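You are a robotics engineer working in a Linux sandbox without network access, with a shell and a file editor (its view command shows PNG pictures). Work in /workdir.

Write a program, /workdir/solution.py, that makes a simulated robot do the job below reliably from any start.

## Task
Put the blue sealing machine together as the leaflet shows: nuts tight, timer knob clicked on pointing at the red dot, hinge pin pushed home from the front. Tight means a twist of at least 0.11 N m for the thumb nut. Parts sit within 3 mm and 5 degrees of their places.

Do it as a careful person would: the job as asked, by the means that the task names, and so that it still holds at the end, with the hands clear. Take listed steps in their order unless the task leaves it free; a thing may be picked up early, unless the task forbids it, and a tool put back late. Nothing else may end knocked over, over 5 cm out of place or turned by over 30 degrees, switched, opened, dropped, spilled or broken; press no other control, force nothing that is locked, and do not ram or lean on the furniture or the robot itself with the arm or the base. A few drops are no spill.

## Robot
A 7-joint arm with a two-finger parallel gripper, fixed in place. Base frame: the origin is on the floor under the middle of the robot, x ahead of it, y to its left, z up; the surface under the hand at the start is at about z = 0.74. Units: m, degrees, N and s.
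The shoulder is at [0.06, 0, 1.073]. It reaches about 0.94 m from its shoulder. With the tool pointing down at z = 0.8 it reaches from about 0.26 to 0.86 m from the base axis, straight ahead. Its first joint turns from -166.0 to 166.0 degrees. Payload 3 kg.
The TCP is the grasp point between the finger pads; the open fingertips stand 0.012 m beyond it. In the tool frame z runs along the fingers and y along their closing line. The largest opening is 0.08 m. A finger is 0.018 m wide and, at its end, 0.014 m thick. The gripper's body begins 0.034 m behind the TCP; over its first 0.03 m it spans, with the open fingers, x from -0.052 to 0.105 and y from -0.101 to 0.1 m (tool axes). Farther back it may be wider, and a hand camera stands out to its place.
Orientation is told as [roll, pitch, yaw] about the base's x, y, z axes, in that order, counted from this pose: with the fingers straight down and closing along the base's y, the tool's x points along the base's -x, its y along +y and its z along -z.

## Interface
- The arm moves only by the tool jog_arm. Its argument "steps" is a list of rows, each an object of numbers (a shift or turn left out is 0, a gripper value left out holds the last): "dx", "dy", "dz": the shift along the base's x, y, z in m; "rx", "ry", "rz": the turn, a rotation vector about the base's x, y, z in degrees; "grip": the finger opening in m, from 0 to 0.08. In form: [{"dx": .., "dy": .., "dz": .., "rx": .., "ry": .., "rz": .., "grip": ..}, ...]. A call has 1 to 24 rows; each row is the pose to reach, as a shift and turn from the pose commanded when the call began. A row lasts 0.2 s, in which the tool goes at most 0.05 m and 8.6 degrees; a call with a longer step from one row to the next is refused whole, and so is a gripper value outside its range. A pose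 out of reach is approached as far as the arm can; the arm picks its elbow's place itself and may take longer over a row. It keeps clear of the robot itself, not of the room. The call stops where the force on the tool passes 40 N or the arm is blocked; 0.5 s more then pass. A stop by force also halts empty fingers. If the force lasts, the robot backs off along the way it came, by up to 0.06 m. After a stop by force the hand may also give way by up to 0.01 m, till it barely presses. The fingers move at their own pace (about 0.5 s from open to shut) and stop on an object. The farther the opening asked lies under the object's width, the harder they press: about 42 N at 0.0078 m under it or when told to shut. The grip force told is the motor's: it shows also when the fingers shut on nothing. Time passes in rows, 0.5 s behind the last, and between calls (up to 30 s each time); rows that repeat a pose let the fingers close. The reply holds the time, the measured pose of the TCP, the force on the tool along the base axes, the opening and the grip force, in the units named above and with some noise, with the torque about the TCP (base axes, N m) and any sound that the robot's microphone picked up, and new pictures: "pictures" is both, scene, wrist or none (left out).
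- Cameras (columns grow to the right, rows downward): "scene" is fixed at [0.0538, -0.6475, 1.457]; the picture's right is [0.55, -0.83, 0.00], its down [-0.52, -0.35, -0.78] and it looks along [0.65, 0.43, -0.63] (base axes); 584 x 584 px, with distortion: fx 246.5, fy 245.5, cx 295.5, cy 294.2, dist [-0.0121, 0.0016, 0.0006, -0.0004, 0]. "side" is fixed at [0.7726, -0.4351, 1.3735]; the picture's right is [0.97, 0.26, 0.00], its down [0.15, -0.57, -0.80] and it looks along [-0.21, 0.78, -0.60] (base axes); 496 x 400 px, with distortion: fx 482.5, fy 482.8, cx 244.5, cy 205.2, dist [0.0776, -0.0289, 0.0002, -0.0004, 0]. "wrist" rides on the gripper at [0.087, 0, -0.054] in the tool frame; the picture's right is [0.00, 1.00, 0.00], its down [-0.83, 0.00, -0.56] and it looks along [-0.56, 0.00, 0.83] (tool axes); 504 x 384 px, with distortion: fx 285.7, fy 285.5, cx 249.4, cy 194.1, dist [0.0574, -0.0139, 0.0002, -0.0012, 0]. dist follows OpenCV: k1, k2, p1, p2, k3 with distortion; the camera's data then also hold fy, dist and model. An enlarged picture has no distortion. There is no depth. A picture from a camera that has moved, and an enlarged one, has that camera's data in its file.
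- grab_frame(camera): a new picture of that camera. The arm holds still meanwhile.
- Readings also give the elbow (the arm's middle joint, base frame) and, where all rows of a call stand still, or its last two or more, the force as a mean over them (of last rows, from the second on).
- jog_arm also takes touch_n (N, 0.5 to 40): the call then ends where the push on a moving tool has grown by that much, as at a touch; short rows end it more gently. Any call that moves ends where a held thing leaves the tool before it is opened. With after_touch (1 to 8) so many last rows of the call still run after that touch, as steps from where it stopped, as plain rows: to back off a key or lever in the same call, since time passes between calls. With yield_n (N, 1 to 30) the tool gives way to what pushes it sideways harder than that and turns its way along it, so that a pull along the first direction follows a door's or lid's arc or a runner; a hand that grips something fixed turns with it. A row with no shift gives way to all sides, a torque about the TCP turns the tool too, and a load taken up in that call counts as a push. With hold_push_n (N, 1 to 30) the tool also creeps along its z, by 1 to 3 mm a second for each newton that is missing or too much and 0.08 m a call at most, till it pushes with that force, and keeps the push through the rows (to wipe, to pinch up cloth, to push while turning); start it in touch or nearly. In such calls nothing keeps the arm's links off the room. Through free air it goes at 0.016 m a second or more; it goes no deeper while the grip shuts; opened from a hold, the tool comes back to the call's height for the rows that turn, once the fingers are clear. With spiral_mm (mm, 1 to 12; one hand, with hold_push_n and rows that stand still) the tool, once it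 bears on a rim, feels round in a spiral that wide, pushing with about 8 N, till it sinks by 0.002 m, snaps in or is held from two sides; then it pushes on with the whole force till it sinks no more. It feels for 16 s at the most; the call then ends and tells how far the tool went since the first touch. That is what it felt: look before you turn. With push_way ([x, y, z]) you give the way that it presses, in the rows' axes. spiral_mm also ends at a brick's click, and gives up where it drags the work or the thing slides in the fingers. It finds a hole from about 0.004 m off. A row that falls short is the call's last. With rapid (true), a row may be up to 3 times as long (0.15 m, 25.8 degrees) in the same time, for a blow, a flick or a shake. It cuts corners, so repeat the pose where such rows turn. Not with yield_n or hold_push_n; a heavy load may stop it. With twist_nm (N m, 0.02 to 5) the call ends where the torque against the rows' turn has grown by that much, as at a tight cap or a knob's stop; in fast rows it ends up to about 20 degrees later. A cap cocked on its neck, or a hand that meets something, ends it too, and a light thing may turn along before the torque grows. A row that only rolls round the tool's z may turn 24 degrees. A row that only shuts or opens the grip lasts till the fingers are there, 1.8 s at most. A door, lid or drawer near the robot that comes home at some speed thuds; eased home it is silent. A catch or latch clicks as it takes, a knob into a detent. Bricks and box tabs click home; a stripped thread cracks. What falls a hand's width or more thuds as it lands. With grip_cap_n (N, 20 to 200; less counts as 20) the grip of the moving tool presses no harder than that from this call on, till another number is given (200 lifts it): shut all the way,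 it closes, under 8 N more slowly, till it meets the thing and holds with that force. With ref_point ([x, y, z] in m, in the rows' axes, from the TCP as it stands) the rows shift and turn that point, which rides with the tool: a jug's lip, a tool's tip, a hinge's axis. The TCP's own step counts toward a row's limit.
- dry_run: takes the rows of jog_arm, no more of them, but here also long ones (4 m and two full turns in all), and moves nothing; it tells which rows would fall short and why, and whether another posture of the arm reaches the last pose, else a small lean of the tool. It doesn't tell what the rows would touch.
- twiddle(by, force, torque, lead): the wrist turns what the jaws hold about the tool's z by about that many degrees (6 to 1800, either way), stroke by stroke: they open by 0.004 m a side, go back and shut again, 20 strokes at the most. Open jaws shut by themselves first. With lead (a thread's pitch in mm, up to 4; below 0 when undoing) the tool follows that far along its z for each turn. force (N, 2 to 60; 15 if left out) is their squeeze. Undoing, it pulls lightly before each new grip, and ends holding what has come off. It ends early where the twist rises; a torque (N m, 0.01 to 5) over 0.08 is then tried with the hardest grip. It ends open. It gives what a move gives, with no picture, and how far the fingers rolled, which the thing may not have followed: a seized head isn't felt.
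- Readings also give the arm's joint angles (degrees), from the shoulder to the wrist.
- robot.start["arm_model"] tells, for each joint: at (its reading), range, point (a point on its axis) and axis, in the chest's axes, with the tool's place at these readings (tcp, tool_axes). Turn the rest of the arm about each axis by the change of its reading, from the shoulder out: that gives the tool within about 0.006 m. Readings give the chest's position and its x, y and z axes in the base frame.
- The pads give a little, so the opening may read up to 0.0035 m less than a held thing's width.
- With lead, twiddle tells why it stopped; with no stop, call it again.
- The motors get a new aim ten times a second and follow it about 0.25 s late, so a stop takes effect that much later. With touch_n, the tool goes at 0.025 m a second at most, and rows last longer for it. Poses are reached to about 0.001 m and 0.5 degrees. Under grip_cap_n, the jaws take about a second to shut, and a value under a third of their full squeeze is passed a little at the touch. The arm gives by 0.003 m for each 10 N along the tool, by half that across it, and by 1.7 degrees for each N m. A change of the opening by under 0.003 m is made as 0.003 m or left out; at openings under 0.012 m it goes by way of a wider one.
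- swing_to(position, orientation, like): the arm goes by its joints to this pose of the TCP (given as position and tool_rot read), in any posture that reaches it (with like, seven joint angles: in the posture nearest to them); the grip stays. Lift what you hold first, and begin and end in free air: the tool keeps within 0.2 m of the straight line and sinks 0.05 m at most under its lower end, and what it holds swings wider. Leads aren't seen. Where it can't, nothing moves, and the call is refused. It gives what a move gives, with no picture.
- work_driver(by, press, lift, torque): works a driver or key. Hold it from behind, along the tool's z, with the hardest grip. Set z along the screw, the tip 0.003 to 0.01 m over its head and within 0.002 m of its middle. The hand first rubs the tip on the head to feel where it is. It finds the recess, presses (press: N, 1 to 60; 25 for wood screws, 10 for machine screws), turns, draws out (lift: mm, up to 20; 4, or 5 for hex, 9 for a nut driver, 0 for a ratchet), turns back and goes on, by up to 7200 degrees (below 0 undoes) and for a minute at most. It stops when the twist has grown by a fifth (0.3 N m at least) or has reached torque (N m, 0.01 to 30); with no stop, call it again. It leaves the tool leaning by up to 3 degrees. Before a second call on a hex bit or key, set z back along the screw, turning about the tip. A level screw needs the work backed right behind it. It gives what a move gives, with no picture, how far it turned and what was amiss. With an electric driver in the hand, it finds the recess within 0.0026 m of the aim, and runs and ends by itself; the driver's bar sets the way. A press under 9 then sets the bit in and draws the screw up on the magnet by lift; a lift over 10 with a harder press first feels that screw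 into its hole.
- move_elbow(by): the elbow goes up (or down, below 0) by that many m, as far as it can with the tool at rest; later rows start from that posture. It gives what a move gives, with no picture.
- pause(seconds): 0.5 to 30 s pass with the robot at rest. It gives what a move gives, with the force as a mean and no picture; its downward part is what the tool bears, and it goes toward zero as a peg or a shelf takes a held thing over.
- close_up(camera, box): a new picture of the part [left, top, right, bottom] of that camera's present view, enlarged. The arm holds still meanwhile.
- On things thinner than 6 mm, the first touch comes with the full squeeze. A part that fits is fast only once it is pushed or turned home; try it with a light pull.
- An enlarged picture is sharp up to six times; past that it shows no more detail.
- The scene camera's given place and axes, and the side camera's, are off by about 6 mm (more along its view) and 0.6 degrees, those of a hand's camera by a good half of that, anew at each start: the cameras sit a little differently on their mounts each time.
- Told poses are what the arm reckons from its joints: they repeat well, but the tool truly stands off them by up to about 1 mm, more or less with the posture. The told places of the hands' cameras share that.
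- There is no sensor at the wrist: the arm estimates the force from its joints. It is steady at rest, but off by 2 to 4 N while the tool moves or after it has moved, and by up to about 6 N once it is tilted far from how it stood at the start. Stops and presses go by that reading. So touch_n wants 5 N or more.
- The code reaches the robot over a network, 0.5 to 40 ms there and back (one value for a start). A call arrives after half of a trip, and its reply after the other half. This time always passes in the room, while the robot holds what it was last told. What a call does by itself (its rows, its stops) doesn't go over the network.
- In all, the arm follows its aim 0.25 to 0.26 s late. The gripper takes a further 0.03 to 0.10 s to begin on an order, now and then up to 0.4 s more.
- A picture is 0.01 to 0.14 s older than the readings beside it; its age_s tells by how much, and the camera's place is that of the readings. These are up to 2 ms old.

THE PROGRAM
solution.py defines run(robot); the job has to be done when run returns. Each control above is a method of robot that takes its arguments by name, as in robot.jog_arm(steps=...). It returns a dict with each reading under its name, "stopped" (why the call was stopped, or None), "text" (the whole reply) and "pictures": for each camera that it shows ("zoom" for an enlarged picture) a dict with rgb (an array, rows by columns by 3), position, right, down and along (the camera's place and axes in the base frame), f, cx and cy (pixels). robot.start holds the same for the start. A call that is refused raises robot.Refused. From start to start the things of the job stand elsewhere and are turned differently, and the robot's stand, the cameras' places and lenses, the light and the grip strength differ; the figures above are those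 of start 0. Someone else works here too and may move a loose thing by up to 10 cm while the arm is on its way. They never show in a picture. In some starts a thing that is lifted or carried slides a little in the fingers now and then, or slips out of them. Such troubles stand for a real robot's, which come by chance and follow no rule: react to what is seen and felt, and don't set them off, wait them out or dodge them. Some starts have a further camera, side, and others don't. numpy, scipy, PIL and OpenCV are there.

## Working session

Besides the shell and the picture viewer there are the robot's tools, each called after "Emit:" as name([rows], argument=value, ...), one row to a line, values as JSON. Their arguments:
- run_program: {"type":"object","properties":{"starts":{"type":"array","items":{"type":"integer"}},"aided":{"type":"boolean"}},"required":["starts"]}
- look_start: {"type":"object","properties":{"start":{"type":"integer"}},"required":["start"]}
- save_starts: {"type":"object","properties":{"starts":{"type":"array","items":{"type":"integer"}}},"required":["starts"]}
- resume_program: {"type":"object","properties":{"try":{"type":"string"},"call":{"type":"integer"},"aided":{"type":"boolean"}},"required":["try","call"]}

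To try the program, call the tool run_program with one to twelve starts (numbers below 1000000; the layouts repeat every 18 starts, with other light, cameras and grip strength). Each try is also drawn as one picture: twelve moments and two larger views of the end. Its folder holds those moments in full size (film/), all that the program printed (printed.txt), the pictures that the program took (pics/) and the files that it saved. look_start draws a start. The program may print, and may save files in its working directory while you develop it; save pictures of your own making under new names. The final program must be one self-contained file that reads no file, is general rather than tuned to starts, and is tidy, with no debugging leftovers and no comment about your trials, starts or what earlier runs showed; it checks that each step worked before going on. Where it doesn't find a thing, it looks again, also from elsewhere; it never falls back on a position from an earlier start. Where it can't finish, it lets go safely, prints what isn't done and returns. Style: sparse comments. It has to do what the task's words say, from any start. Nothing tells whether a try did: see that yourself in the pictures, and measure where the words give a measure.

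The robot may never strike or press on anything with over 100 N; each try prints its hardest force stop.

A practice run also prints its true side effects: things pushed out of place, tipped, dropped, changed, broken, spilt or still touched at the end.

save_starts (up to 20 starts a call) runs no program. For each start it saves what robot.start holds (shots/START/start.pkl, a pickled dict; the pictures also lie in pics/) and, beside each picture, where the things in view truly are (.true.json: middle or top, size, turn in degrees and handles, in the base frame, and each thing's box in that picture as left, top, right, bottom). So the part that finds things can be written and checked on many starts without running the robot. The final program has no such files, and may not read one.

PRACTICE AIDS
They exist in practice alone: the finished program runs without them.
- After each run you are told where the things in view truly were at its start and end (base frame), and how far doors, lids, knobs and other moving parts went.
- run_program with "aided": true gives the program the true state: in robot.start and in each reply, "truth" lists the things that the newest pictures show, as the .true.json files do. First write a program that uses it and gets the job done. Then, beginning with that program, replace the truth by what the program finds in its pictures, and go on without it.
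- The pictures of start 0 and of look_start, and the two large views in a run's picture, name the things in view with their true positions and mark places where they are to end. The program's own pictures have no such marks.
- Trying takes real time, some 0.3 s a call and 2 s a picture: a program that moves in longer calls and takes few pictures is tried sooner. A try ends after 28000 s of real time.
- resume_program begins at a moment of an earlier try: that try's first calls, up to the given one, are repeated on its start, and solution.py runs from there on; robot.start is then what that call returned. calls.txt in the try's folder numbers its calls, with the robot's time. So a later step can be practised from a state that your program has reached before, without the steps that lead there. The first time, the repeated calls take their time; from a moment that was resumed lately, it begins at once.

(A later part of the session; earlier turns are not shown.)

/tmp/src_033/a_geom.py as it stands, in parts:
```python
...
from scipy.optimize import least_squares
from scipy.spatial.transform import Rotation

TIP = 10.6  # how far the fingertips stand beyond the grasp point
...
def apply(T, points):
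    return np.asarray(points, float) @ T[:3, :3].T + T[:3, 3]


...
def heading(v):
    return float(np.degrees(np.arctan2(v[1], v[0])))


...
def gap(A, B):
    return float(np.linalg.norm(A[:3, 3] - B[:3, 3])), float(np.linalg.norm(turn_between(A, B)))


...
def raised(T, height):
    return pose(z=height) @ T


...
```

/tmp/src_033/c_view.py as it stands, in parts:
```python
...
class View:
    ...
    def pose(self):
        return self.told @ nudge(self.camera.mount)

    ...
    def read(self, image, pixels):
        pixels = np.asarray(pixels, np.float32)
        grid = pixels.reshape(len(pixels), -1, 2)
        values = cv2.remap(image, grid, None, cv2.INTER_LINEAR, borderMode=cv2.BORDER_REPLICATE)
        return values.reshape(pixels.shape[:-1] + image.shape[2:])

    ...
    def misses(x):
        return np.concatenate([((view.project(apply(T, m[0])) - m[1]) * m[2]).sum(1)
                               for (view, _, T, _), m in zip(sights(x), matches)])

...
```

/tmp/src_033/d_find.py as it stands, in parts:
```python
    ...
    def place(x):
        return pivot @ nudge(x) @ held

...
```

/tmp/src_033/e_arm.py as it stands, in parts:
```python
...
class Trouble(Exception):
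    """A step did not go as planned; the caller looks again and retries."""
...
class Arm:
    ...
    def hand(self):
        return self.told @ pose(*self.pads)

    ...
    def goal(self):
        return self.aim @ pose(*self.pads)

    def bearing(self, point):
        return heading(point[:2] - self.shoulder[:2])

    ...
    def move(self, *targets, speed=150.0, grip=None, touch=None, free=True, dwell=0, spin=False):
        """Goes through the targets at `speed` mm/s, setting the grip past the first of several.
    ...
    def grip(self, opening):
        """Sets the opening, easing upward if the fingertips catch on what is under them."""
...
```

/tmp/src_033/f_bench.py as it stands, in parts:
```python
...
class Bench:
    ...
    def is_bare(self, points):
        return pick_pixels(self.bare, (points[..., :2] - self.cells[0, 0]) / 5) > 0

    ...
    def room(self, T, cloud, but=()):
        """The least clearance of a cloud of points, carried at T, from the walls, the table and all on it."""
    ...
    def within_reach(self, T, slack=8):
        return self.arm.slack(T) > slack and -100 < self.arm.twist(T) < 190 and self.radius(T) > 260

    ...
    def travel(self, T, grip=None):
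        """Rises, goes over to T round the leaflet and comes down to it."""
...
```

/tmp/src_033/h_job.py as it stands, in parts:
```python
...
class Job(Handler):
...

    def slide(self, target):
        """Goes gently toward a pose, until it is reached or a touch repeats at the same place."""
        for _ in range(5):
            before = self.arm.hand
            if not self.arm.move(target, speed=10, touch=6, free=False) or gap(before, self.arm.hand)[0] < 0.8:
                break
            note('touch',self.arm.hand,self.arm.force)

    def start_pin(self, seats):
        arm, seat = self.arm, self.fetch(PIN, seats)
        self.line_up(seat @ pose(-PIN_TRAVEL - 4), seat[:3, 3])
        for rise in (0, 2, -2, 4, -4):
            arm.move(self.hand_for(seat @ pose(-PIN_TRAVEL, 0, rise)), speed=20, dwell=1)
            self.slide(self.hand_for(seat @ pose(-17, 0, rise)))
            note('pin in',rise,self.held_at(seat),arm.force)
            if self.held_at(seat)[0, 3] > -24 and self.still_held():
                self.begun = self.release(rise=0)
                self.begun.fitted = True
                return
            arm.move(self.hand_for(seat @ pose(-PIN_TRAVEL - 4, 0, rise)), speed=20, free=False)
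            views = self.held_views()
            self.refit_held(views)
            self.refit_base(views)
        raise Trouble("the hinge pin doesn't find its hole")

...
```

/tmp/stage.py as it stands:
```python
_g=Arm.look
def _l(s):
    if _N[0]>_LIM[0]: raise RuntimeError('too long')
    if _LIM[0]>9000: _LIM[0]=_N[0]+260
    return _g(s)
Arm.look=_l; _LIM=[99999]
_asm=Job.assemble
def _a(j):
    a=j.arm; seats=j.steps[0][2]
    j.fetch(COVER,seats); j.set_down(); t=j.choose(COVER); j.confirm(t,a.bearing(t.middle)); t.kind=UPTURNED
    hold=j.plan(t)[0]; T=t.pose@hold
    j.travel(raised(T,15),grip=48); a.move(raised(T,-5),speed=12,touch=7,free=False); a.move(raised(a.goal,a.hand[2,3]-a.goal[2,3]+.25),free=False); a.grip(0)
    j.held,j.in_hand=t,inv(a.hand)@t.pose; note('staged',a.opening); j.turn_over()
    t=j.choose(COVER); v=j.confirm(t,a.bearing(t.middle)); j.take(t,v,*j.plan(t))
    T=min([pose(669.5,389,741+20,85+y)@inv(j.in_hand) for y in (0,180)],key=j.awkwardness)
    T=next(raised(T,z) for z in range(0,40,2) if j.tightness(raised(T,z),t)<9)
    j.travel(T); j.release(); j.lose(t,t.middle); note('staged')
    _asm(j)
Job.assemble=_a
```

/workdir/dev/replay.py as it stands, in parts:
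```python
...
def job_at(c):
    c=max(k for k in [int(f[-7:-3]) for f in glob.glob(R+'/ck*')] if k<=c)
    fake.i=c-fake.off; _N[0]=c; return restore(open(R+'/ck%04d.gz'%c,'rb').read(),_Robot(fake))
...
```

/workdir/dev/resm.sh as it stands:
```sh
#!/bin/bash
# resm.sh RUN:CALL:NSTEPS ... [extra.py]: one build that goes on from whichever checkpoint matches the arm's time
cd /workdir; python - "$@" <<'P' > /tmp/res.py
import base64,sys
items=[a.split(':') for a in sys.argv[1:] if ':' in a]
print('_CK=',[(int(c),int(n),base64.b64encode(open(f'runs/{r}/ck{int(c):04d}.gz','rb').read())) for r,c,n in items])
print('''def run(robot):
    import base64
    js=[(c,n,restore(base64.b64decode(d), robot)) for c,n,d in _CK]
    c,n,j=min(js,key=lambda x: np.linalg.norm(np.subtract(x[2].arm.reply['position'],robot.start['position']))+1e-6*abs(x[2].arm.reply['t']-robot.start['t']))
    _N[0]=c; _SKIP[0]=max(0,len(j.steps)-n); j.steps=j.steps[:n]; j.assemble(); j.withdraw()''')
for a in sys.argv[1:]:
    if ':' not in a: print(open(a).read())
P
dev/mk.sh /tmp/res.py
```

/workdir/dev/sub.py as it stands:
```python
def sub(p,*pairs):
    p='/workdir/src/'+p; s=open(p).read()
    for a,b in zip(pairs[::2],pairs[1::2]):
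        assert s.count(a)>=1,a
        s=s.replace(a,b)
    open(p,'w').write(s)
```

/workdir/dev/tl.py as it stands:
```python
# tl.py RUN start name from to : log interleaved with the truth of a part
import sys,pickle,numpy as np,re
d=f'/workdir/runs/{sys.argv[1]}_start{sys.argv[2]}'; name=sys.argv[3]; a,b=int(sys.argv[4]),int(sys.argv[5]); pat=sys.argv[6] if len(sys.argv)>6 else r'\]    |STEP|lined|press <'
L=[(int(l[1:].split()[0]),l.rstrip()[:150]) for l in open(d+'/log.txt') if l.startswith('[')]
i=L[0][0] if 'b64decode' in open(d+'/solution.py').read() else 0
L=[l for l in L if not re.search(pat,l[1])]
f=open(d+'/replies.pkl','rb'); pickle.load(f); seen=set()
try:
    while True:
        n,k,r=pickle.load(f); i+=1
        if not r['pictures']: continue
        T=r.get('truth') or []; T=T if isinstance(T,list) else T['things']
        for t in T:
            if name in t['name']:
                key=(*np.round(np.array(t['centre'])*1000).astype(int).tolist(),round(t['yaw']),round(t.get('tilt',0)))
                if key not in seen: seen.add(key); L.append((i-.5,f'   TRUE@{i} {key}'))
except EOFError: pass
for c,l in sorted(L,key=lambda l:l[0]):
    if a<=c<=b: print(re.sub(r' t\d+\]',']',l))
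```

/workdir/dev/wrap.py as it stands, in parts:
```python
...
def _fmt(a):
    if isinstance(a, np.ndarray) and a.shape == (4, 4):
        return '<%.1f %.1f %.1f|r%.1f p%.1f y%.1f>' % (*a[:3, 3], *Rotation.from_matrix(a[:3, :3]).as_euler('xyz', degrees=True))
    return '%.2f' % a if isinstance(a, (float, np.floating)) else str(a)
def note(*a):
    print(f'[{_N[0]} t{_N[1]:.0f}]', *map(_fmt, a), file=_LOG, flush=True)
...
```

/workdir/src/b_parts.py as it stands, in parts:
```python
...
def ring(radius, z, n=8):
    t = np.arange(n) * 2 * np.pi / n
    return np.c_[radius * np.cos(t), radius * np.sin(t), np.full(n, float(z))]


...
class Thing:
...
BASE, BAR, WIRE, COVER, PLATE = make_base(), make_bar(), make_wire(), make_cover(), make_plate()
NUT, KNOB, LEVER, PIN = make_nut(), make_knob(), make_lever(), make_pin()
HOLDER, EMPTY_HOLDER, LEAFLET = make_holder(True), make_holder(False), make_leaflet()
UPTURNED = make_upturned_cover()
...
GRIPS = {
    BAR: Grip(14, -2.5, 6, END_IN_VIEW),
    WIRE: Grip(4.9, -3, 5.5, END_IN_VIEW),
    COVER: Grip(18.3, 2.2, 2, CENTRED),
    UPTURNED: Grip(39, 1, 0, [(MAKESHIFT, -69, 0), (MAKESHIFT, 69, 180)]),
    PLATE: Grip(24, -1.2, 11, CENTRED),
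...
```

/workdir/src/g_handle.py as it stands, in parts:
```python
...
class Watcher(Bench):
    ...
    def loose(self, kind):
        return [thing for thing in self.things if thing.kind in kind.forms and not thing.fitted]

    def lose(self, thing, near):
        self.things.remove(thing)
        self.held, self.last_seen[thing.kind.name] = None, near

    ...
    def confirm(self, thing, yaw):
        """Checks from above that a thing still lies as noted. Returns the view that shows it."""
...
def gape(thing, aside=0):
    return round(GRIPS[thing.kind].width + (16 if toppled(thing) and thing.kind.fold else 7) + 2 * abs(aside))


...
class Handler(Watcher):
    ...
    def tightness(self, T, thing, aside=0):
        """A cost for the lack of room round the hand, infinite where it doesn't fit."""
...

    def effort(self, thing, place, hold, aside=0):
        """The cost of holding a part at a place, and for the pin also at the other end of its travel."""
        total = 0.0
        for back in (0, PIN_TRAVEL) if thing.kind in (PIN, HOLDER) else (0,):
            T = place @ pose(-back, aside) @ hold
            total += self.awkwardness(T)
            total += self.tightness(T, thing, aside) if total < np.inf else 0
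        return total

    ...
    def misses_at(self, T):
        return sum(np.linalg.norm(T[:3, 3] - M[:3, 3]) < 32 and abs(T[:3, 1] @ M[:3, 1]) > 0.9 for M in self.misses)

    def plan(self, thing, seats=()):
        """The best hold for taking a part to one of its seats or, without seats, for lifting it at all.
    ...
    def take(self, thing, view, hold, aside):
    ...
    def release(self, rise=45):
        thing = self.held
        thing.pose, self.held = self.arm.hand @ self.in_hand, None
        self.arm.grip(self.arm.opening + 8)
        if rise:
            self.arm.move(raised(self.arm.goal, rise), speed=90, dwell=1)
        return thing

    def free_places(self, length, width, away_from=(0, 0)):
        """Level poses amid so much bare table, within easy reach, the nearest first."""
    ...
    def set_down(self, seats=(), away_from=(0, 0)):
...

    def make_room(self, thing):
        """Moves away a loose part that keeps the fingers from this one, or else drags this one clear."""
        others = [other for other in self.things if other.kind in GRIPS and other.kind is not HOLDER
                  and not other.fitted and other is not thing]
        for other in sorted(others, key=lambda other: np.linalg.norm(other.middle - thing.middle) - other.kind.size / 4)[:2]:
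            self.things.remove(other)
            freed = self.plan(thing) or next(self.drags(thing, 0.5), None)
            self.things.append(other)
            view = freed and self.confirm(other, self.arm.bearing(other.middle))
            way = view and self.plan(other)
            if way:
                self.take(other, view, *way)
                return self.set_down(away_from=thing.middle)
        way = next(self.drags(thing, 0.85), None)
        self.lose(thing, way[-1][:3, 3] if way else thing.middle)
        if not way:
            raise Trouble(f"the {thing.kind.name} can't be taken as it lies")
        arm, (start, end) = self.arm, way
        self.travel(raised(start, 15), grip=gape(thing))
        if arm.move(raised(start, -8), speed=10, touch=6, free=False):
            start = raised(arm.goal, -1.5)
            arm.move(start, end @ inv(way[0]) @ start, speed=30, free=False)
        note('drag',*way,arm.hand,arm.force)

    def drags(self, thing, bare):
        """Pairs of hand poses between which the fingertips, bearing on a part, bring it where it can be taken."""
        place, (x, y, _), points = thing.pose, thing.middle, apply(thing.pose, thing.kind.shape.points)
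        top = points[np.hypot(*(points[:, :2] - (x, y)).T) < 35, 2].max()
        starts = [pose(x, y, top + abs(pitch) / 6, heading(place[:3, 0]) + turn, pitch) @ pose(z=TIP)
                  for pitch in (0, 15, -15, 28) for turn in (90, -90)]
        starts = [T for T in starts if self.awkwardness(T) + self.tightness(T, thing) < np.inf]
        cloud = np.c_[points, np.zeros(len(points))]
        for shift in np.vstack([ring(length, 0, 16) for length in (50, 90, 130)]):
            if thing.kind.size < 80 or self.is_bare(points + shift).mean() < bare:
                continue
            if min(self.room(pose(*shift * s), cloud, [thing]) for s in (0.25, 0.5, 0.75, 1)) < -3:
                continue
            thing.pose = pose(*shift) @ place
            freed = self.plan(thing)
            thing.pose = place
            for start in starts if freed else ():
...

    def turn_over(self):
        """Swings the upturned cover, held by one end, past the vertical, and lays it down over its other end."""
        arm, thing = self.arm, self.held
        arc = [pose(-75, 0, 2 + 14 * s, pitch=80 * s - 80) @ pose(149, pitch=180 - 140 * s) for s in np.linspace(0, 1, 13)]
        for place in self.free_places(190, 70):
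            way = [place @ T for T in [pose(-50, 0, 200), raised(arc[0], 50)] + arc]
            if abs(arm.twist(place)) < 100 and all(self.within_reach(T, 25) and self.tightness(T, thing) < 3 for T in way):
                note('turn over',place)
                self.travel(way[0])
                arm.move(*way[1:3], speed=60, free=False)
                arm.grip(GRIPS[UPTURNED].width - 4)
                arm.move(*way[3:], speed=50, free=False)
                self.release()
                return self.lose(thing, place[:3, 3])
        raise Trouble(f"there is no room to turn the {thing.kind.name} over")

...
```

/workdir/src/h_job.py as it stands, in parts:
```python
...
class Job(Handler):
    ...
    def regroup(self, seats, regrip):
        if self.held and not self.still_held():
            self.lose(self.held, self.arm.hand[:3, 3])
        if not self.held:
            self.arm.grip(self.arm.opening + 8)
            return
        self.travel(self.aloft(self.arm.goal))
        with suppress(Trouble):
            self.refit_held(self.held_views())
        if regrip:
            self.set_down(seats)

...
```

View /workdir/pics/m.png

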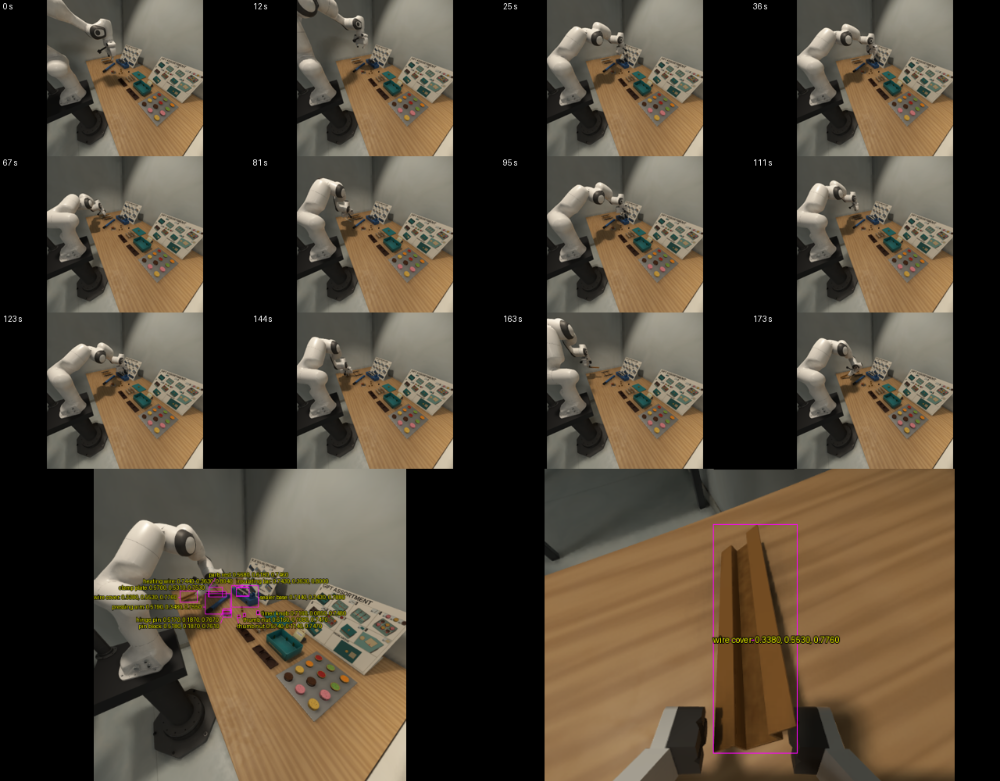

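```bash
cd /workdir; python - <<'E'
exec(open('dev/sub.py').read())
sub('g_handle.py','''                arm.move(*way[3:], speed=50, free=False)
                self.release()
''','''                with suppress(Trouble):
                    arm.move(*way[3:], speed=50, free=False)
                arm.grip(60)
''','self.free_places(190, 70)','self.free_places(210, 80)')
E
dev/resm.sh 033_start88:87:1 /tmp/stage.py
```

```text
(no output)
```

Emit:
resume_program(try="033_start88", call=87, aided=true)

```text
start 88: the program ran to its end; ended at 574 s after 264 calls; force stops 0; side effects: none; picture: runs/039_start88/film.png
truly, at the start (base frame, m): sealer base middle [0.744, 0.343, 0.788], turned 92.0 degrees; insulating bar middle [0.566, 0.663, 0.754], turned 2.0 degrees; heating wire middle [0.569, 0.572, 0.753], turned 2.0 degrees; wire cover middle [0.568, 0.617, 0.756], turned 2.0 degrees; clamp plate middle [0.565, 0.706, 0.753], turned 2.0 degrees; clamp plate middle [0.57, 0.531, 0.753], turned 2.0 degrees; pressing arm middle [0.519, 0.348, 0.755], turned -145.0 degrees; hinge pin middle [0.517, 0.187, 0.767], turned -114.0 degrees; thumb nut middle [0.649, 0.206, 0.747], turned 94.0 degrees; thumb nut middle [0.616, 0.108, 0.747], turned 84.0 degrees; thumb nut middle [0.628, 0.159, 0.747], turned 88.0 degrees; thumb nut middle [0.574, 0.114, 0.747], turned 43.0 degrees; timer knob middle [0.716, 0.085, 0.748], turned -82.0 degrees; tartlet insert middle [0.525, -0.066, 0.751], turned -91.0 degrees; short divider middle [0.6, -0.066, 0.759], turned -90.0 degrees; pin block middle [0.518, 0.187, 0.761], turned -114.0 degrees
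truly, at the end (base frame, m): sealer base middle [0.744, 0.343, 0.788], turned 92.0 degrees; insulating bar middle [0.743, 0.363, 0.8], turned 92.0 degrees; heating wire middle [0.744, 0.363, 0.804], turned 92.0 degrees; wire cover middle [0.673, 0.386, 0.744], turned 87.0 degrees; clamp plate middle [0.565, 0.706, 0.753], turned 2.0 degrees; clamp plate middle [0.349, 0.449, 0.741], turned 102.0 degrees; pressing arm middle [0.4, 0.498, 0.755], turned -79.0 degrees; hinge pin middle [0.517, 0.187, 0.767], turned -114.0 degrees; thumb nut middle [0.574, 0.249, 0.747], turned 170.0 degrees; thumb nut middle [0.616, 0.108, 0.747], turned 84.0 degrees; thumb nut middle [0.628, 0.159, 0.747], turned 88.0 degrees; thumb nut middle [0.574, 0.114, 0.747], turned 43.0 degrees; timer knob middle [0.716, 0.085, 0.748], turned -82.0 degrees; pin block middle [0.518, 0.187, 0.761], turned -114.0 degrees; short divider middle [0.6, -0.066, 0.759], turned -90.0 degrees; tartlet insert middle [0.525, -0.066, 0.751], turned -91.0 degrees
    self.make_room(thing)
    ~~~~~~~~~~~~~~^^^^^^^
  File "solution.py", line 1563, in make_room
    self.take(other, view, *way)
    ~~~~~~~~~^^^^^^^^^^^^^^^^^^^
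  File "solution.py", line 1440, in take
    views = self.views_of(apply(thing.pose @ hold, [0, 0, -8]), size=60) + [view]
            ~~~~~~~~~~~~~^^^^^^^^^^^^^^^^^^^^^^^^^^^^^^^^^^^^^^^^^^^^^^^
  File "solution.py", line 1186, in views_of
    view = self.arm.look()
  File "solution.py", line 1998, in _l
    if _N[0]>_LIM[0]: raise RuntimeError('too long')
                      ^^^^^^^^^^^^^^^^^^^^^^^^^^^^^^
RuntimeError: too long
```

```bash
cd /workdir; python dev/tl.py 039 88 cover 86 500 '\]    |STEP|lined|candid|confirm' | cut -c1-170 | head -40
```

```text
   TRUE@91 (568, 617, 756, 2, 0)
[95] take wire cover hold <-7.1 0.0 13.7|r0.0 p-6.0 y-0.0> 0 err <0.1 -0.2 -0.5|r0.1 p0.1 y0.1> 17.70 39.40 slack 17.52
[95] set down <396.6 594.0 754.5|r-0.0 p-5.9 y60.6> <400.0 600.0 741.2|r0.0 p0.0 y60.5>
   TRUE@103 (400, 600, 744, 61, 0)
[105] staged 37.70
[105] turn over <350.0 550.0 741.2|r0.0 p0.0 y-27.8>
   TRUE@114 (336, 550, 744, 150, 180)
[116] study wire cover <336.0 551.1 741.4|r-0.0 p-0.3 y150.1> [0.36, 0.81, 0.35, 0.81, 0.63, 0.81]
[124] take wire cover hold <-69.0 -0.0 11.6|r0.0 p0.0 y0.0> 0 err <0.2 0.3 0.3|r-0.1 p-0.2 y0.1> 37.70 38.40 slack 179.35
[127] staged
   TRUE@131 (673, 386, 744, 87, 180)
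[133] study wire cover <673.2 387.6 741.2|r-0.1 p0.1 y87.4> [0.22, 0.78, 0.05, 0.78, 0.79, 0.78]
[143] take pressing arm hold <163.0 -0.0 5.6|r0.0 p0.0 y180.0> 0 err <0.6 0.2 0.3|r-0.1 p0.1 y0.1> 27.80 38.90 slack 246.55
[143] set down <405.2 472.9 767.0|r0.0 p0.1 y100.9> <374.8 632.4 761.2|r0.0 p0.0 y-79.2>
[158] take clamp plate hold <-6.0 0.0 9.4|r0.0 p0.0 y-0.0> 0 err <0.3 -0.1 -0.4|r0.0 p0.0 y-0.0> 22.60 39.30 slack 65.38
[158] set down <351.2 444.4 751.7|r0.0 p0.0 y102.1> <350.0 450.0 742.7|r0.0 p0.0 y102.2>
[174] take thumb nut hold <-0.0 0.0 14.6|r0.0 p0.0 y0.0> 0 err <-0.1 0.4 -0.2|r0.0 p-0.2 y-0.3> 17.10 38.60 slack 171.31
[174] set down <575.0 249.9 755.6|r0.0 p-0.2 y70.6> <575.0 250.0 741.2|r0.0 p0.0 y70.9>
[189] take thumb nut hold <-0.0 0.0 14.6|r0.0 p0.0 y-15.0> 0 err <0.1 -0.0 -0.2|r0.3 p-0.0 y-0.2> 16.20 39.00 slack 222.22
[189] set down <575.1 250.0 755.5|r0.3 p-0.0 y55.7> <575.0 250.0 741.2|r0.0 p0.0 y70.9>
[204] take thumb nut hold <-0.0 0.0 14.6|r0.0 p0.0 y-15.0> 0 err <0.4 0.1 -0.4|r0.3 p0.1 y-0.2> 15.90 39.80 slack 222.78
[204] set down <575.3 250.3 755.3|r0.3 p0.1 y55.7> <575.0 250.0 741.2|r0.0 p0.0 y70.9>
[219] take thumb nut hold <0.0 0.0 14.6|r0.0 p0.0 y-15.0> 0 err <0.1 -0.1 -0.1|r0.0 p0.2 y-0.0> 15.90 38.50 slack 221.79
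[219] set down <575.1 250.1 755.7|r0.0 p0.2 y55.9> <575.0 250.0 741.2|r0.0 p0.0 y70.9>
[234] take thumb nut hold <0.0 -0.0 14.6|r0.0 p0.0 y-15.0> 0 err <0.0 0.2 -0.7|r0.1 p0.1 y0.1> 15.90 38.60 slack 222.49
[234] set down <575.0 250.0 755.1|r0.1 p0.1 y56.0> <575.0 250.0 741.2|r0.0 p0.0 y70.9>
[249] take thumb nut hold <0.0 -0.0 14.6|r0.0 p0.0 y-15.0> 0 err <-0.1 -0.0 -0.5|r0.1 p-0.0 y0.1> 15.90 38.90 slack 222.20
[249] set down <575.0 249.9 755.3|r0.1 p-0.0 y56.0> <575.0 250.0 741.2|r0.0 p0.0 y70.9>
[264] take thumb nut hold <0.0 0.0 14.6|r0.0 p0.0 y-15.0> 0 err <-0.4 0.1 -0.5|r0.1 p0.1 y-0.1> 15.90 38.60 slack 222.62
[264] set down <574.8 249.7 755.3|r0.1 p0.1 y55.8> <575.0 250.0 741.2|r0.0 p0.0 y70.9>
[268] TROUBLE no hold on the wire cover suits its seat
[280] take thumb nut hold <0.0 -0.0 14.6|r0.0 p0.0 y-15.0> 0 err <-0.3 0.3 0.1|r0.1 p-0.0 y-0.0> 15.90 39.20 slack 222.01
[280] set down <574.9 249.8 755.9|r0.1 p-0.0 y55.9> <575.0 250.0 741.2|r0.0 p0.0 y70.9>
[295] take thumb nut hold <0.0 -0.0 14.6|r0.0 p0.0 y-15.0> 0 err <-0.3 -0.0 -0.3|r-0.2 p0.0 y0.3> 15.90 38.60 slack 222.88
[295] set down <574.8 249.7 755.4|r-0.2 p0.0 y56.2> <575.0 250.0 741.2|r0.0 p0.0 y70.9>
[310] take thumb nut hold <-0.0 0.0 14.6|r0.0 p0.0 y-15.0> 0 err <-0.1 -0.4 -0.4|r0.0 p-0.1 y0.1> 15.90 39.30 slack 222.17
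[310] set down <574.9 249.9 755.3|r0.0 p-0.1 y56.0> <575.0 250.0 741.2|r0.0 p0.0 y70.9>
[326] take thumb nut hold <0.0 -0.0 14.6|r0.0 p0.0 y-15.0> 0 err <-0.6 -0.0 -0.2|r0.2 p-0.0 y-0.3> 15.90 39.30 slack 222.58
[326] set down <574.7 249.5 755.6|r0.2 p-0.0 y55.6> <575.0 250.0 741.2|r0.0 p0.0 y70.9>
[341] take thumb nut hold <0.0 -0.0 14.6|r0.0 p0.0 y-15.0> 0 err <-0.3 -0.1 -0.6|r0.0 p0.2 y-0.1> 15.90 38.90 slack 223.17
```

```bash
cd /workdir; python - <<'E'
s=open('src/g_handle.py').read()
a=s.index('    def make_room'); b=s.index('    def turn_over')
s=s[:a]+'''    def make_room(self, thing):
        """Drags a part out of a tight spot, or moves away a loose part that hems it in."""
        way = self.drag_for(thing)
        if way:
            return self.drag(thing, *way)
        others = [other for other in self.things if other.kind in GRIPS and other.kind is not HOLDER
                  and not other.fitted and other is not thing]
        others.sort(key=lambda other: np.linalg.norm(other.middle - thing.middle) - other.kind.size / 3)
        for other in others[:3]:
            self.things.remove(other)
            freed = self.plan(thing) or self.drag_for(thing)
            self.things.append(other)
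            view = freed and self.confirm(other, self.arm.bearing(other.middle))
            way = view and self.plan(other)
            if way:
                self.take(other, view, *way)
                return self.set_down(away_from=thing.middle)
        self.lose(thing, thing.middle)
        raise Trouble(f"the {thing.kind.name} can't be taken as it lies")

    def drag_for(self, thing):
        """A hand pose with the fingertips on a long part, and a shift that brings it where it can be taken."""
        place, (x, y, _), points = thing.pose, thing.middle, apply(thing.pose, thing.kind.shape.points)
        top = points[np.hypot(*(points[:, :2] - (x, y)).T) < 35, 2].max()
        starts = [pose(x, y, top + abs(pitch) / 6, heading(place[:3, 0]) + turn, pitch) @ pose(z=TIP)
                  for pitch in (0, 12, -12, 22, -22, 30) for turn in (90, -90) if thing.kind.size > 80]
        starts = [T for T in starts if self.fits(T, thing) and not self.misses_at(T)]
        cloud = np.c_[points, np.zeros(len(points))]
        shifts = [(self.is_bare(points + shift).mean() - length / 1000, shift)
                  for length in (50, 90, 130) for shift in ring(length, 0, 16)]
        for merit, shift in sorted(shifts, key=lambda option: -option[0]):
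            start = next((T for T in starts if self.fits(pose(*shift) @ T, thing)), None)
            if merit < 0.5 or start is None:
                continue
            if min(self.room(pose(*shift * s), cloud, [thing]) for s in (0.25, 0.5, 0.75, 1)) > -3:
                thing.pose = pose(*shift) @ place
                freed, thing.pose = self.plan(thing), place
                if freed:
                    return start, shift

    def drag(self, thing, start, shift):
        arm = self.arm
        self.misses.append(start)
        self.lose(thing, thing.middle + shift)
        self.travel(raised(start, 15), grip=gape(thing))
        if arm.move(raised(start, -8), speed=10, touch=6, free=False):
            pressing = raised(arm.goal, -1.5)
            arm.move(pressing, pose(*shift) @ pressing, speed=30, free=False)
        note('drag',start,shift,arm.hand,arm.force)

'''+s[b:]
s=s.replace('''    def effort(self''','''    def fits(self, T, thing):
        return self.within_reach(T) and self.tightness(T, thing) < np.inf

    def effort(self''')
open('src/g_handle.py','w').write(s)
E
cat > /tmp/d.py <<'E'
import sys
RUN='039_start88'
exec(open('/workdir/dev/replay.py').read())
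j=self=job_at(268)
t=j.loose(COVER)[0]; print(_fmt(t.pose),j.plan(t)); w=j.drag_for(t); print(w and (_fmt(w[0]),w[1]))
E
python /tmp/d.py; sed -i 's/+260/+170/' /tmp/stage.py; dev/resm.sh 033_start88:87:1 /tmp/stage.py
```

```text
<673.0 387.4 741.5|r0.0 p0.1 y-92.6> None
('<670.8 387.5 762.7|r0.0 p12.0 y177.4>', array([-50.,   0.,   0.]))
```

Emit:
resume_program(try="033_start88", call=87, aided=true)

```text
start 88: the program ran to its end; ended at 519 s after 157 calls; force stops 0; side effects: none; picture: runs/040_start88/film.png
truly, at the start (base frame, m): sealer base middle [0.744, 0.343, 0.788], turned 92.0 degrees; insulating bar middle [0.566, 0.663, 0.754], turned 2.0 degrees; heating wire middle [0.569, 0.572, 0.753], turned 2.0 degrees; wire cover middle [0.568, 0.617, 0.756], turned 2.0 degrees; clamp plate middle [0.565, 0.706, 0.753], turned 2.0 degrees; clamp plate middle [0.57, 0.531, 0.753], turned 2.0 degrees; pressing arm middle [0.519, 0.348, 0.755], turned -145.0 degrees; hinge pin middle [0.517, 0.187, 0.767], turned -114.0 degrees; thumb nut middle [0.649, 0.206, 0.747], turned 94.0 degrees; thumb nut middle [0.616, 0.108, 0.747], turned 84.0 degrees; thumb nut middle [0.628, 0.159, 0.747], turned 88.0 degrees; thumb nut middle [0.574, 0.114, 0.747], turned 43.0 degrees; timer knob middle [0.716, 0.085, 0.748], turned -82.0 degrees; tartlet insert middle [0.525, -0.066, 0.751], turned -91.0 degrees; short divider middle [0.6, -0.066, 0.759], turned -90.0 degrees; pin block middle [0.518, 0.187, 0.761], turned -114.0 degrees
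truly, at the end (base frame, m): sealer base middle [0.744, 0.343, 0.788], turned 92.0 degrees; insulating bar middle [0.743, 0.363, 0.8], turned 92.0 degrees; heating wire middle [0.744, 0.363, 0.804], turned 92.0 degrees; wire cover middle [0.67, 0.388, 0.744], turned 87.0 degrees; clamp plate middle [0.565, 0.706, 0.753], turned 2.0 degrees; clamp plate middle [0.57, 0.531, 0.753], turned 2.0 degrees; pressing arm middle [0.35, 0.472, 0.755], turned -76.0 degrees; hinge pin middle [0.517, 0.187, 0.767], turned -114.0 degrees; thumb nut middle [0.649, 0.206, 0.747], turned 94.0 degrees; thumb nut middle [0.616, 0.108, 0.747], turned 84.0 degrees; thumb nut middle [0.628, 0.159, 0.747], turned 88.0 degrees; thumb nut middle [0.574, 0.114, 0.747], turned 43.0 degrees; timer knob middle [0.716, 0.085, 0.748], turned -82.0 degrees; sealer leaflet middle [0.915, 0.355, 0.873], turned -87.0 degrees; parts rest middle [0.568, 0.618, 0.746], turned -88.0 degrees; pin block middle [0.518, 0.187, 0.761], turned -114.0 degrees
~~^^^
  File "solution.py", line 1674, in assemble
    self.persist(*self.steps[0])
    ~~~~~~~~~~~~^^^^^^^^^^^^^^^^
  File "solution.py", line 1685, in persist
    return fit(kind, seats)
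  File "solution.py", line 1771, in lay
    arm, seat = self.arm, self.fetch(kind, seats)
                          ~~~~~~~~~~^^^^^^^^^^^^^
  File "solution.py", line 1639, in fetch
    self.make_room(thing)
    ~~~~~~~~~~~~~~^^^^^^^
  File "solution.py", line 1573, in make_room
    raise Trouble(f"the {thing.kind.name} can't be taken as it lies")
<run_path>.Trouble: the wire cover can't be taken as it lies
```

```bash
cd /workdir; python dev/tl.py 040 88 cover 120 500 '\]    |STEP|lined|candid|confirm' | cut -c1-170 | head -30
```

```text
[125] take wire cover hold <69.0 -0.0 11.6|r0.0 p0.0 y180.0> 0 err <0.1 -0.4 0.3|r0.0 p0.2 y-0.0> 37.70 39.00 slack 152.62
[128] staged
   TRUE@132 (671, 386, 744, 87, 180)
[134] study wire cover <671.5 387.4 741.3|r0.4 p0.1 y87.3> [0.16, 0.73, 0.14, 0.73, 0.74, 0.73]
[144] take pressing arm hold <163.0 -0.0 5.6|r0.0 p0.0 y180.0> 0 err <-0.2 -0.0 0.3|r0.0 p0.1 y0.0> 27.80 39.00 slack 245.97
[144] set down <356.7 447.4 767.0|r0.0 p0.1 y103.6> <318.3 606.0 761.2|r0.0 p0.0 y-76.4>
[154] drag <669.3 387.2 762.4|r0.0 p12.0 y177.4> [-46.19  19.13   0.  ] <622.9 406.0 760.5|r-0.2 p12.0 y177.4> [-0.1 -1.   0.2]
   TRUE@159 (670, 388, 744, 87, 180)
[161] study wire cover <671.0 389.0 741.4|r0.3 p0.1 y87.2> [0.12, 0.74, 0.1, 0.74, 0.74, 0.72]
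[163] TROUBLE the wire cover can't be taken as it lies
[170] study wire cover <670.9 389.1 741.3|r0.0 p0.0 y87.2> [0.28, 0.8, 0.16, 0.8, 0.81, 0.79]
[172] TROUBLE the wire cover can't be taken as it lies
[179] study wire cover <670.8 388.8 741.4|r-0.1 p-0.0 y87.2> [0.11, 0.81, 0.23, 0.81, 0.81, 0.8]
[181] TROUBLE the wire cover can't be taken as it lies
[188] study wire cover <670.7 388.9 741.1|r-0.0 p-0.0 y87.2> [0.21, 0.8, 0.06, 0.8, 0.8, 0.8]
[190] TROUBLE the wire cover can't be taken as it lies
[197] study wire cover <670.8 388.9 741.0|r0.3 p-0.1 y87.2> [0.12, 0.78, 0.11, 0.77, 0.79, 0.77]
[199] TROUBLE the wire cover can't be taken as it lies
[206] study wire cover <670.7 388.9 741.4|r0.3 p0.1 y87.2> [0.15, 0.78, 0.06, 0.78, 0.77, 0.78]
[208] TROUBLE the wire cover can't be taken as it lies
[215] study wire cover <670.9 389.1 741.5|r0.2 p0.1 y87.2> [0.21, 0.78, 0.14, 0.77, 0.78, 0.76]
[217] TROUBLE the wire cover can't be taken as it lies
[224] study wire cover <670.9 389.0 741.4|r0.2 p-0.0 y87.2> [0.15, 0.8, 0.11, 0.8, 0.8, 0.8]
[226] TROUBLE the wire cover can't be taken as it lies
[233] study wire cover <670.7 388.6 741.0|r0.1 p-0.1 y87.3> [0.11, 0.77, 0.04, 0.76, 0.77, 0.75]
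[235] TROUBLE the wire cover can't be taken as it lies
[242] study wire cover <671.1 388.8 741.0|r-0.0 p-0.0 y87.2> [0.26, 0.79, 0.05, 0.8, 0.8, 0.79]
[244] TROUBLE the wire cover can't be taken as it lies
[244] Traceback (most recent call last):
[244] end 518.05 159.07
```

```bash
cd /workdir; grep "^15[2-4] " runs/040_start88/replies.txt | sed 's/| joint ang.*z of//' | cut -c1-330; grep -h "pressing arm hold\|wire cover hold\|plate hold" runs/033_start7[2-5]/log.txt | head -2
```

```text
152 jog_arm {} 6 t: 273.1 | position: [0.6691, 0.3864, 0.7781] | tool_rot: [-0.2, 12.0, 177.4] | wrist_force: [-2.4, -1.1, -1.3] | torque: [0.06, -0.13, -0.08] | grip_width: 0.0458 | finger_force: 0.1 : [290.0, -100.0]
153 jog_arm {'touch_n': 6} 12 t: 275.5 | position: [0.6685, 0.3864, 0.7626] | tool_rot: [-0.1, 12.0, 177.4] | wrist_force: [-2.7, -0.7, 0.0] | torque: [-0.05, -0.27, -0.03] | grip_width: 0.0458 | finger_force: 0.1 : [290.0, -100.0] | stopped in row 9: the force on the tool changed by as much as was asked; the commanded pose now 
154 jog_arm {} 10 t: 278.0 | position: [0.6225, 0.4052, 0.7608] | tool_rot: [-0.2, 12.0, 177.4] | wrist_force: [-0.1, -1.0, 0.2] | torque: [0.09, 0.07, -0.12] | grip_width: 0.0458 | finger_force: 0.0 : [290.0, -100.0]
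[86 t119] take wire cover hold <-6.0 -0.0 12.8|r-0.0 p0.0 y-0.0> 0 err <-0.5 0.2 0.2|r0.1 p0.0 y0.1> 17.80 21.10 slack 16.76
[113 t144] take clamp plate hold <-6.0 -0.0 9.4|r-0.0 p0.0 y-0.0> 0 err <-0.1 -0.1 0.4|r-0.0 p0.1 y0.1> 23.00 20.90 slack 57.98
```

```bash
cd /workdir; python - <<'E'
s=open('src/g_handle.py').read()
a=s.index('    def drag_for'); b=s.index('    def turn_over')
s=s[:a]+'''    def shove_for(self, thing):
        """A hand pose with the fingertips behind a long part, and a shift that brings it where it can be taken."""
        place, points = thing.pose, apply(thing.pose, thing.kind.shape.points)
        cloud, yaw = np.c_[points, np.zeros(len(points))], heading(place[:3, 0])
        for length, turn in product((50, 90, 130, 180, 240) if thing.kind.size > 80 else (), (90, -90, 0, 180)):
            way = pose(yaw=yaw + turn)[:3, 0]
            behind = ((thing.middle - points) @ way).max() + (13 if turn % 180 else gape(thing) / 2 + 18)
            (x, y, _), shift = thing.middle - behind * way, length * way
            if self.is_bare(points + shift).mean() < 0.65:
                continue
            if min(self.room(pose(*shift * s), cloud, [thing]) for s in (0.25, 0.5, 0.75, 1)) < -3:
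                continue
            starts = [pose(x, y, self.table + 0.3 + abs(pitch) / 6, yaw + side, pitch) @ pose(z=TIP)
                      for pitch in (0, 12, -12, 20, -20) for side in (90, -90)]
            starts = [T for T in starts if not self.misses_at(T)
                      and all(self.fits(pose(*shift * s) @ T, thing) for s in (0, 0.3, 0.6, 1))]
            thing.pose = pose(*shift) @ place
            freed, thing.pose = starts and self.plan(thing), place
            if freed:
                return starts[0], shift

    def shove(self, thing, start, shift):
        arm = self.arm
        self.misses.append(start)
        self.lose(thing, thing.middle + shift)
        self.travel(raised(start, 20), grip=gape(thing))
        arm.move(raised(start, -4), speed=12, touch=7, free=False)
        if gap(arm.hand, start)[0] < 3:
            skimming = raised(arm.goal, arm.hand[2, 3] - arm.goal[2, 3] + 0.5)
            arm.move(skimming, free=False)
            self.slide(pose(*shift) @ skimming)
        note('shove',start,shift,arm.hand,arm.force)

    def slide(self, target):
        """Goes gently toward a pose, until it is reached or a touch repeats at the same place."""
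        for _ in range(5):
            before = self.arm.hand
            if not self.arm.move(target, speed=10, touch=6, free=False) or gap(before, self.arm.hand)[0] < 0.8:
                break
            note('touch',self.arm.hand,self.arm.force)

'''+s[b:]
s=s.replace('drag_for','shove_for').replace('self.drag(','self.shove(').replace('"""Drags a part','"""Shoves a part')
open('src/g_handle.py','w').write(s)
s=open('src/h_job.py').read()
a=s.index('    def slide'); b=s.index('    def start_pin')
open('src/h_job.py','w').write(s[:a]+s[b:])
E
cat > /tmp/d.py <<'E'
import sys
RUN='040_start88'
exec(open('/workdir/dev/replay.py').read())
j=self=job_at(172)
t=Thing(UPTURNED,pose(670.9,389,741.3,87.2)); j.things.append(t); w=j.shove_for(t); print(w and (_fmt(w[0]),w[1]))
for o in j.loose(NUT):
    j.things.remove(o); w=j.shove_for(t); print(o.middle,w and (_fmt(w[0]),w[1])); j.things.append(o)
E
python /tmp/d.py; dev/resm.sh 033_start88:87:1 /tmp/stage.py
```

```text
('<662.8 268.3 753.8|r0.0 p12.0 y177.2>', array([ 11.72, 239.71,   0.  ]))
[574.53 115.39 748.82] ('<662.8 268.3 753.8|r0.0 p12.0 y177.2>', array([ 11.72, 239.71,   0.  ]))
[616.22 108.67 748.68] ('<662.8 268.3 753.8|r0.0 p12.0 y177.2>', array([ 11.72, 239.71,   0.  ]))
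[649.47 206.8  748.98] ('<674.6 510.0 753.8|r0.0 p12.0 y177.2>', array([  -6.35, -129.84,    0.  ]))
[628.22 159.29 749.31] ('<662.8 268.3 753.8|r0.0 p12.0 y177.2>', array([ 11.72, 239.71,   0.  ]))
```

```bash
cd /workdir; python - <<'E'
exec(open('dev/sub.py').read())
sub('g_handle.py','def shove_for(self, thing):','def shove_for(self, thing, *gone):',
'self.plan(thing) or self.shove_for(thing)','self.plan(thing) or self.shove_for(thing, other)',
'''        for length, turn in product((50,''','''        vacated = np.vstack([points] + [apply(other.pose, other.kind.shape.points) for other in gone])[:, :2]
        for length, turn in product((50,''',
'''            if self.is_bare(points + shift).mean() < 0.65:''','''            swept = np.vstack([points + shift / 2, points + shift])[:, :2]
            if (self.is_bare(swept) | (cdist(swept, vacated).min(1) < 22)).mean() < 0.93:''')
sub('a_geom.py','from scipy.spatial.transform','from scipy.spatial.distance import cdist\nfrom scipy.spatial.transform')
E
sed -i 's/w=j.shove_for(t); print(o/w=j.shove_for(t,o); print(o/' /tmp/d.py; python /tmp/d.py; sed -i 's/+170/+200/' /tmp/stage.py; dev/resm.sh 033_start88:87:1 /tmp/stage.py
```

```text
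('<662.8 268.3 753.8|r0.0 p12.0 y177.2>', array([ 11.72, 239.71,   0.  ]))
[574.53 115.39 748.82] ('<662.8 268.3 753.8|r0.0 p12.0 y177.2>', array([ 11.72, 239.71,   0.  ]))
[616.22 108.67 748.68] ('<662.8 268.3 753.8|r0.0 p12.0 y177.2>', array([ 11.72, 239.71,   0.  ]))
[649.47 206.8  748.98] ('<674.6 510.0 753.8|r0.0 p12.0 y177.2>', array([  -6.35, -129.84,    0.  ]))
[628.22 159.29 749.31] ('<662.8 268.3 753.8|r0.0 p12.0 y177.2>', array([ 11.72, 239.71,   0.  ]))
```

Emit:
resume_program(try="033_start88", call=87, aided=true)

```text
start 88: the program ran to its end; ended at 609 s after 130 calls; force stops 0; side effects: none; picture: runs/041_start88/film.png
truly, at the start (base frame, m): sealer base middle [0.744, 0.343, 0.788], turned 92.0 degrees; insulating bar middle [0.566, 0.663, 0.754], turned 2.0 degrees; heating wire middle [0.569, 0.572, 0.753], turned 2.0 degrees; wire cover middle [0.568, 0.617, 0.756], turned 2.0 degrees; clamp plate middle [0.565, 0.706, 0.753], turned 2.0 degrees; clamp plate middle [0.57, 0.531, 0.753], turned 2.0 degrees; pressing arm middle [0.519, 0.348, 0.755], turned -145.0 degrees; hinge pin middle [0.517, 0.187, 0.767], turned -114.0 degrees; thumb nut middle [0.649, 0.206, 0.747], turned 94.0 degrees; thumb nut middle [0.616, 0.108, 0.747], turned 84.0 degrees; thumb nut middle [0.628, 0.159, 0.747], turned 88.0 degrees; thumb nut middle [0.574, 0.114, 0.747], turned 43.0 degrees; timer knob middle [0.716, 0.085, 0.748], turned -82.0 degrees; tartlet insert middle [0.525, -0.066, 0.751], turned -91.0 degrees; short divider middle [0.6, -0.066, 0.759], turned -90.0 degrees; pin block middle [0.518, 0.187, 0.761], turned -114.0 degrees
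truly, at the end (base frame, m): sealer base middle [0.744, 0.343, 0.788], turned 92.0 degrees; insulating bar middle [0.743, 0.363, 0.8], turned 92.0 degrees; heating wire middle [0.744, 0.363, 0.804], turned 92.0 degrees; wire cover middle [0.671, 0.389, 0.744], turned 85.0 degrees; clamp plate middle [0.565, 0.706, 0.753], turned 2.0 degrees; clamp plate middle [0.57, 0.531, 0.753], turned 2.0 degrees; pressing arm middle [0.519, 0.348, 0.755], turned -145.0 degrees; hinge pin middle [0.517, 0.187, 0.767], turned -114.0 degrees; thumb nut middle [0.649, 0.206, 0.747], turned 94.0 degrees; thumb nut middle [0.616, 0.108, 0.747], turned 84.0 degrees; thumb nut middle [0.628, 0.159, 0.747], turned 88.0 degrees; thumb nut middle [0.574, 0.114, 0.747], turned 43.0 degrees; timer knob middle [0.716, 0.085, 0.748], turned -82.0 degrees; sealer leaflet middle [0.915, 0.355, 0.873], turned -87.0 degrees; parts rest middle [0.568, 0.618, 0.746], turned -88.0 degrees; pin block middle [0.518, 0.187, 0.761], turned -114.0 degrees
~~^^^
  File "solution.py", line 1688, in assemble
    self.persist(*self.steps[0])
    ~~~~~~~~~~~~^^^^^^^^^^^^^^^^
  File "solution.py", line 1699, in persist
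    return fit(kind, seats)
  File "solution.py", line 1785, in lay
    arm, seat = self.arm, self.fetch(kind, seats)
                          ~~~~~~~~~~^^^^^^^^^^^^^
  File "solution.py", line 1653, in fetch
    self.make_room(thing)
    ~~~~~~~~~~~~~~^^^^^^^
  File "solution.py", line 1574, in make_room
    raise Trouble(f"the {thing.kind.name} can't be taken as it lies")
<run_path>.Trouble: the wire cover can't be taken as it lies
```

```bash
cd /workdir; python dev/tl.py 041 88 cover 120 500 '\]    |STEP|lined|candid|confirm' | cut -c1-150 | head -24
```

```text
[125] take wire cover hold <69.0 0.0 11.6|r0.0 p0.0 y180.0> 0 err <-0.1 -0.0 -0.5|r0.1 p0.1 y0.1> 37.70 39.00 slack 155.14
[128] staged
   TRUE@132 (671, 389, 744, 85, 180)
[134] study wire cover <671.3 389.8 741.4|r0.1 p0.0 y85.5> [0.2, 0.74, 0.11, 0.74, 0.73, 0.74]
[136] TROUBLE the wire cover can't be taken as it lies
[143] study wire cover <671.5 389.9 741.3|r0.0 p-0.1 y85.5> [0.22, 0.76, 0.09, 0.77, 0.76, 0.75]
[145] TROUBLE the wire cover can't be taken as it lies
[152] study wire cover <671.5 389.7 741.6|r0.1 p-0.1 y85.5> [0.16, 0.72, 0.08, 0.74, 0.74, 0.72]
[154] TROUBLE the wire cover can't be taken as it lies
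[161] study wire cover <671.6 389.7 741.4|r0.0 p-0.1 y85.5> [0.19, 0.75, 0.21, 0.75, 0.74, 0.75]
[163] TROUBLE the wire cover can't be taken as it lies
[170] study wire cover <671.5 389.8 741.5|r0.2 p0.0 y85.5> [0.21, 0.78, 0.12, 0.78, 0.78, 0.79]
[172] TROUBLE the wire cover can't be taken as it lies
[179] study wire cover <671.4 389.9 741.2|r0.1 p-0.0 y85.5> [0.2, 0.78, 0.11, 0.78, 0.77, 0.78]
[181] TROUBLE the wire cover can't be taken as it lies
[188] study wire cover <671.5 389.8 741.2|r-0.1 p-0.1 y85.5> [0.17, 0.77, 0.25, 0.77, 0.77, 0.78]
[190] TROUBLE the wire cover can't be taken as it lies
[197] study wire cover <671.5 389.9 741.4|r0.1 p-0.0 y85.5> [0.19, 0.74, 0.08, 0.74, 0.41, 0.75]
[199] TROUBLE the wire cover can't be taken as it lies
[206] study wire cover <671.2 389.7 741.0|r0.1 p-0.1 y85.5> [0.22, 0.78, 0.04, 0.78, 0.78, 0.79]
[208] TROUBLE the wire cover can't be taken as it lies
[215] study wire cover <671.5 390.0 741.6|r0.1 p0.0 y85.5> [0.19, 0.75, 0.1, 0.75, 0.33, 0.75]
[217] TROUBLE the wire cover can't be taken as it lies
[217] Traceback (most recent call last):
```

```bash
cd /workdir; python - <<'E'
exec(open('dev/sub.py').read())
sub('g_handle.py','''        for other in others[:3]:
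            self.things.remove(other)
            freed = self.plan(thing) or self.shove_for(thing, other)
            self.things.append(other)
''','''        everything, gone = self.things, []
        for other in others[:5]:
            gone.append(other)
            self.things = [staying for staying in everything if staying not in gone]
            freed, self.things = self.plan(thing) or self.shove_for(thing, *gone), everything
''','(50, 90, 130, 180, 240)','(50, 90, 130, 180)')
E
dev/resm.sh 033_start88:87:1 /tmp/stage.py
```

```text
(no output)
```

Emit:
resume_program(try="033_start88", call=87, aided=true)

```text
start 88: the program ran to its end; ended at 655 s after 145 calls; force stops 0; side effects: none; picture: runs/042_start88/film.png
truly, at the start (base frame, m): sealer base middle [0.744, 0.343, 0.788], turned 92.0 degrees; insulating bar middle [0.566, 0.663, 0.754], turned 2.0 degrees; heating wire middle [0.569, 0.572, 0.753], turned 2.0 degrees; wire cover middle [0.568, 0.617, 0.756], turned 2.0 degrees; clamp plate middle [0.565, 0.706, 0.753], turned 2.0 degrees; clamp plate middle [0.57, 0.531, 0.753], turned 2.0 degrees; pressing arm middle [0.519, 0.348, 0.755], turned -145.0 degrees; hinge pin middle [0.517, 0.187, 0.767], turned -114.0 degrees; thumb nut middle [0.649, 0.206, 0.747], turned 94.0 degrees; thumb nut middle [0.616, 0.108, 0.747], turned 84.0 degrees; thumb nut middle [0.628, 0.159, 0.747], turned 88.0 degrees; thumb nut middle [0.574, 0.114, 0.747], turned 43.0 degrees; timer knob middle [0.716, 0.085, 0.748], turned -82.0 degrees; tartlet insert middle [0.525, -0.066, 0.751], turned -91.0 degrees; short divider middle [0.6, -0.066, 0.759], turned -90.0 degrees; pin block middle [0.518, 0.187, 0.761], turned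 -114.0 degrees
truly, at the end (base frame, m): sealer base middle [0.744, 0.343, 0.788], turned 92.0 degrees; insulating bar middle [0.743, 0.363, 0.8], turned 92.0 degrees; heating wire middle [0.744, 0.363, 0.804], turned 92.0 degrees; wire cover middle [0.671, 0.389, 0.744], turned 86.0 degrees; clamp plate middle [0.565, 0.706, 0.753], turned 2.0 degrees; clamp plate middle [0.57, 0.531, 0.753], turned 2.0 degrees; pressing arm middle [0.519, 0.348, 0.755], turned -145.0 degrees; hinge pin middle [0.517, 0.187, 0.767], turned -114.0 degrees; thumb nut middle [0.575, 0.249, 0.747], turned 167.0 degrees; thumb nut middle [0.616, 0.108, 0.747], turned 84.0 degrees; thumb nut middle [0.628, 0.159, 0.747], turned 88.0 degrees; thumb nut middle [0.574, 0.114, 0.747], turned 43.0 degrees; timer knob middle [0.716, 0.085, 0.748], turned -82.0 degrees; sealer leaflet middle [0.915, 0.355, 0.873], turned -87.0 degrees; parts rest middle [0.568, 0.618, 0.746], turned -88.0 degrees; pin block middle [0.518, 0.187, 0.761], turned -114.0 degrees
~~^^^
  File "solution.py", line 1689, in assemble
    self.persist(*self.steps[0])
    ~~~~~~~~~~~~^^^^^^^^^^^^^^^^
  File "solution.py", line 1700, in persist
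    return fit(kind, seats)
  File "solution.py", line 1786, in lay
    arm, seat = self.arm, self.fetch(kind, seats)
                          ~~~~~~~~~~^^^^^^^^^^^^^
  File "solution.py", line 1654, in fetch
    self.make_room(thing)
    ~~~~~~~~~~~~~~^^^^^^^
  File "solution.py", line 1575, in make_room
    raise Trouble(f"the {thing.kind.name} can't be taken as it lies")
<run_path>.Trouble: the wire cover can't be taken as it lies
```

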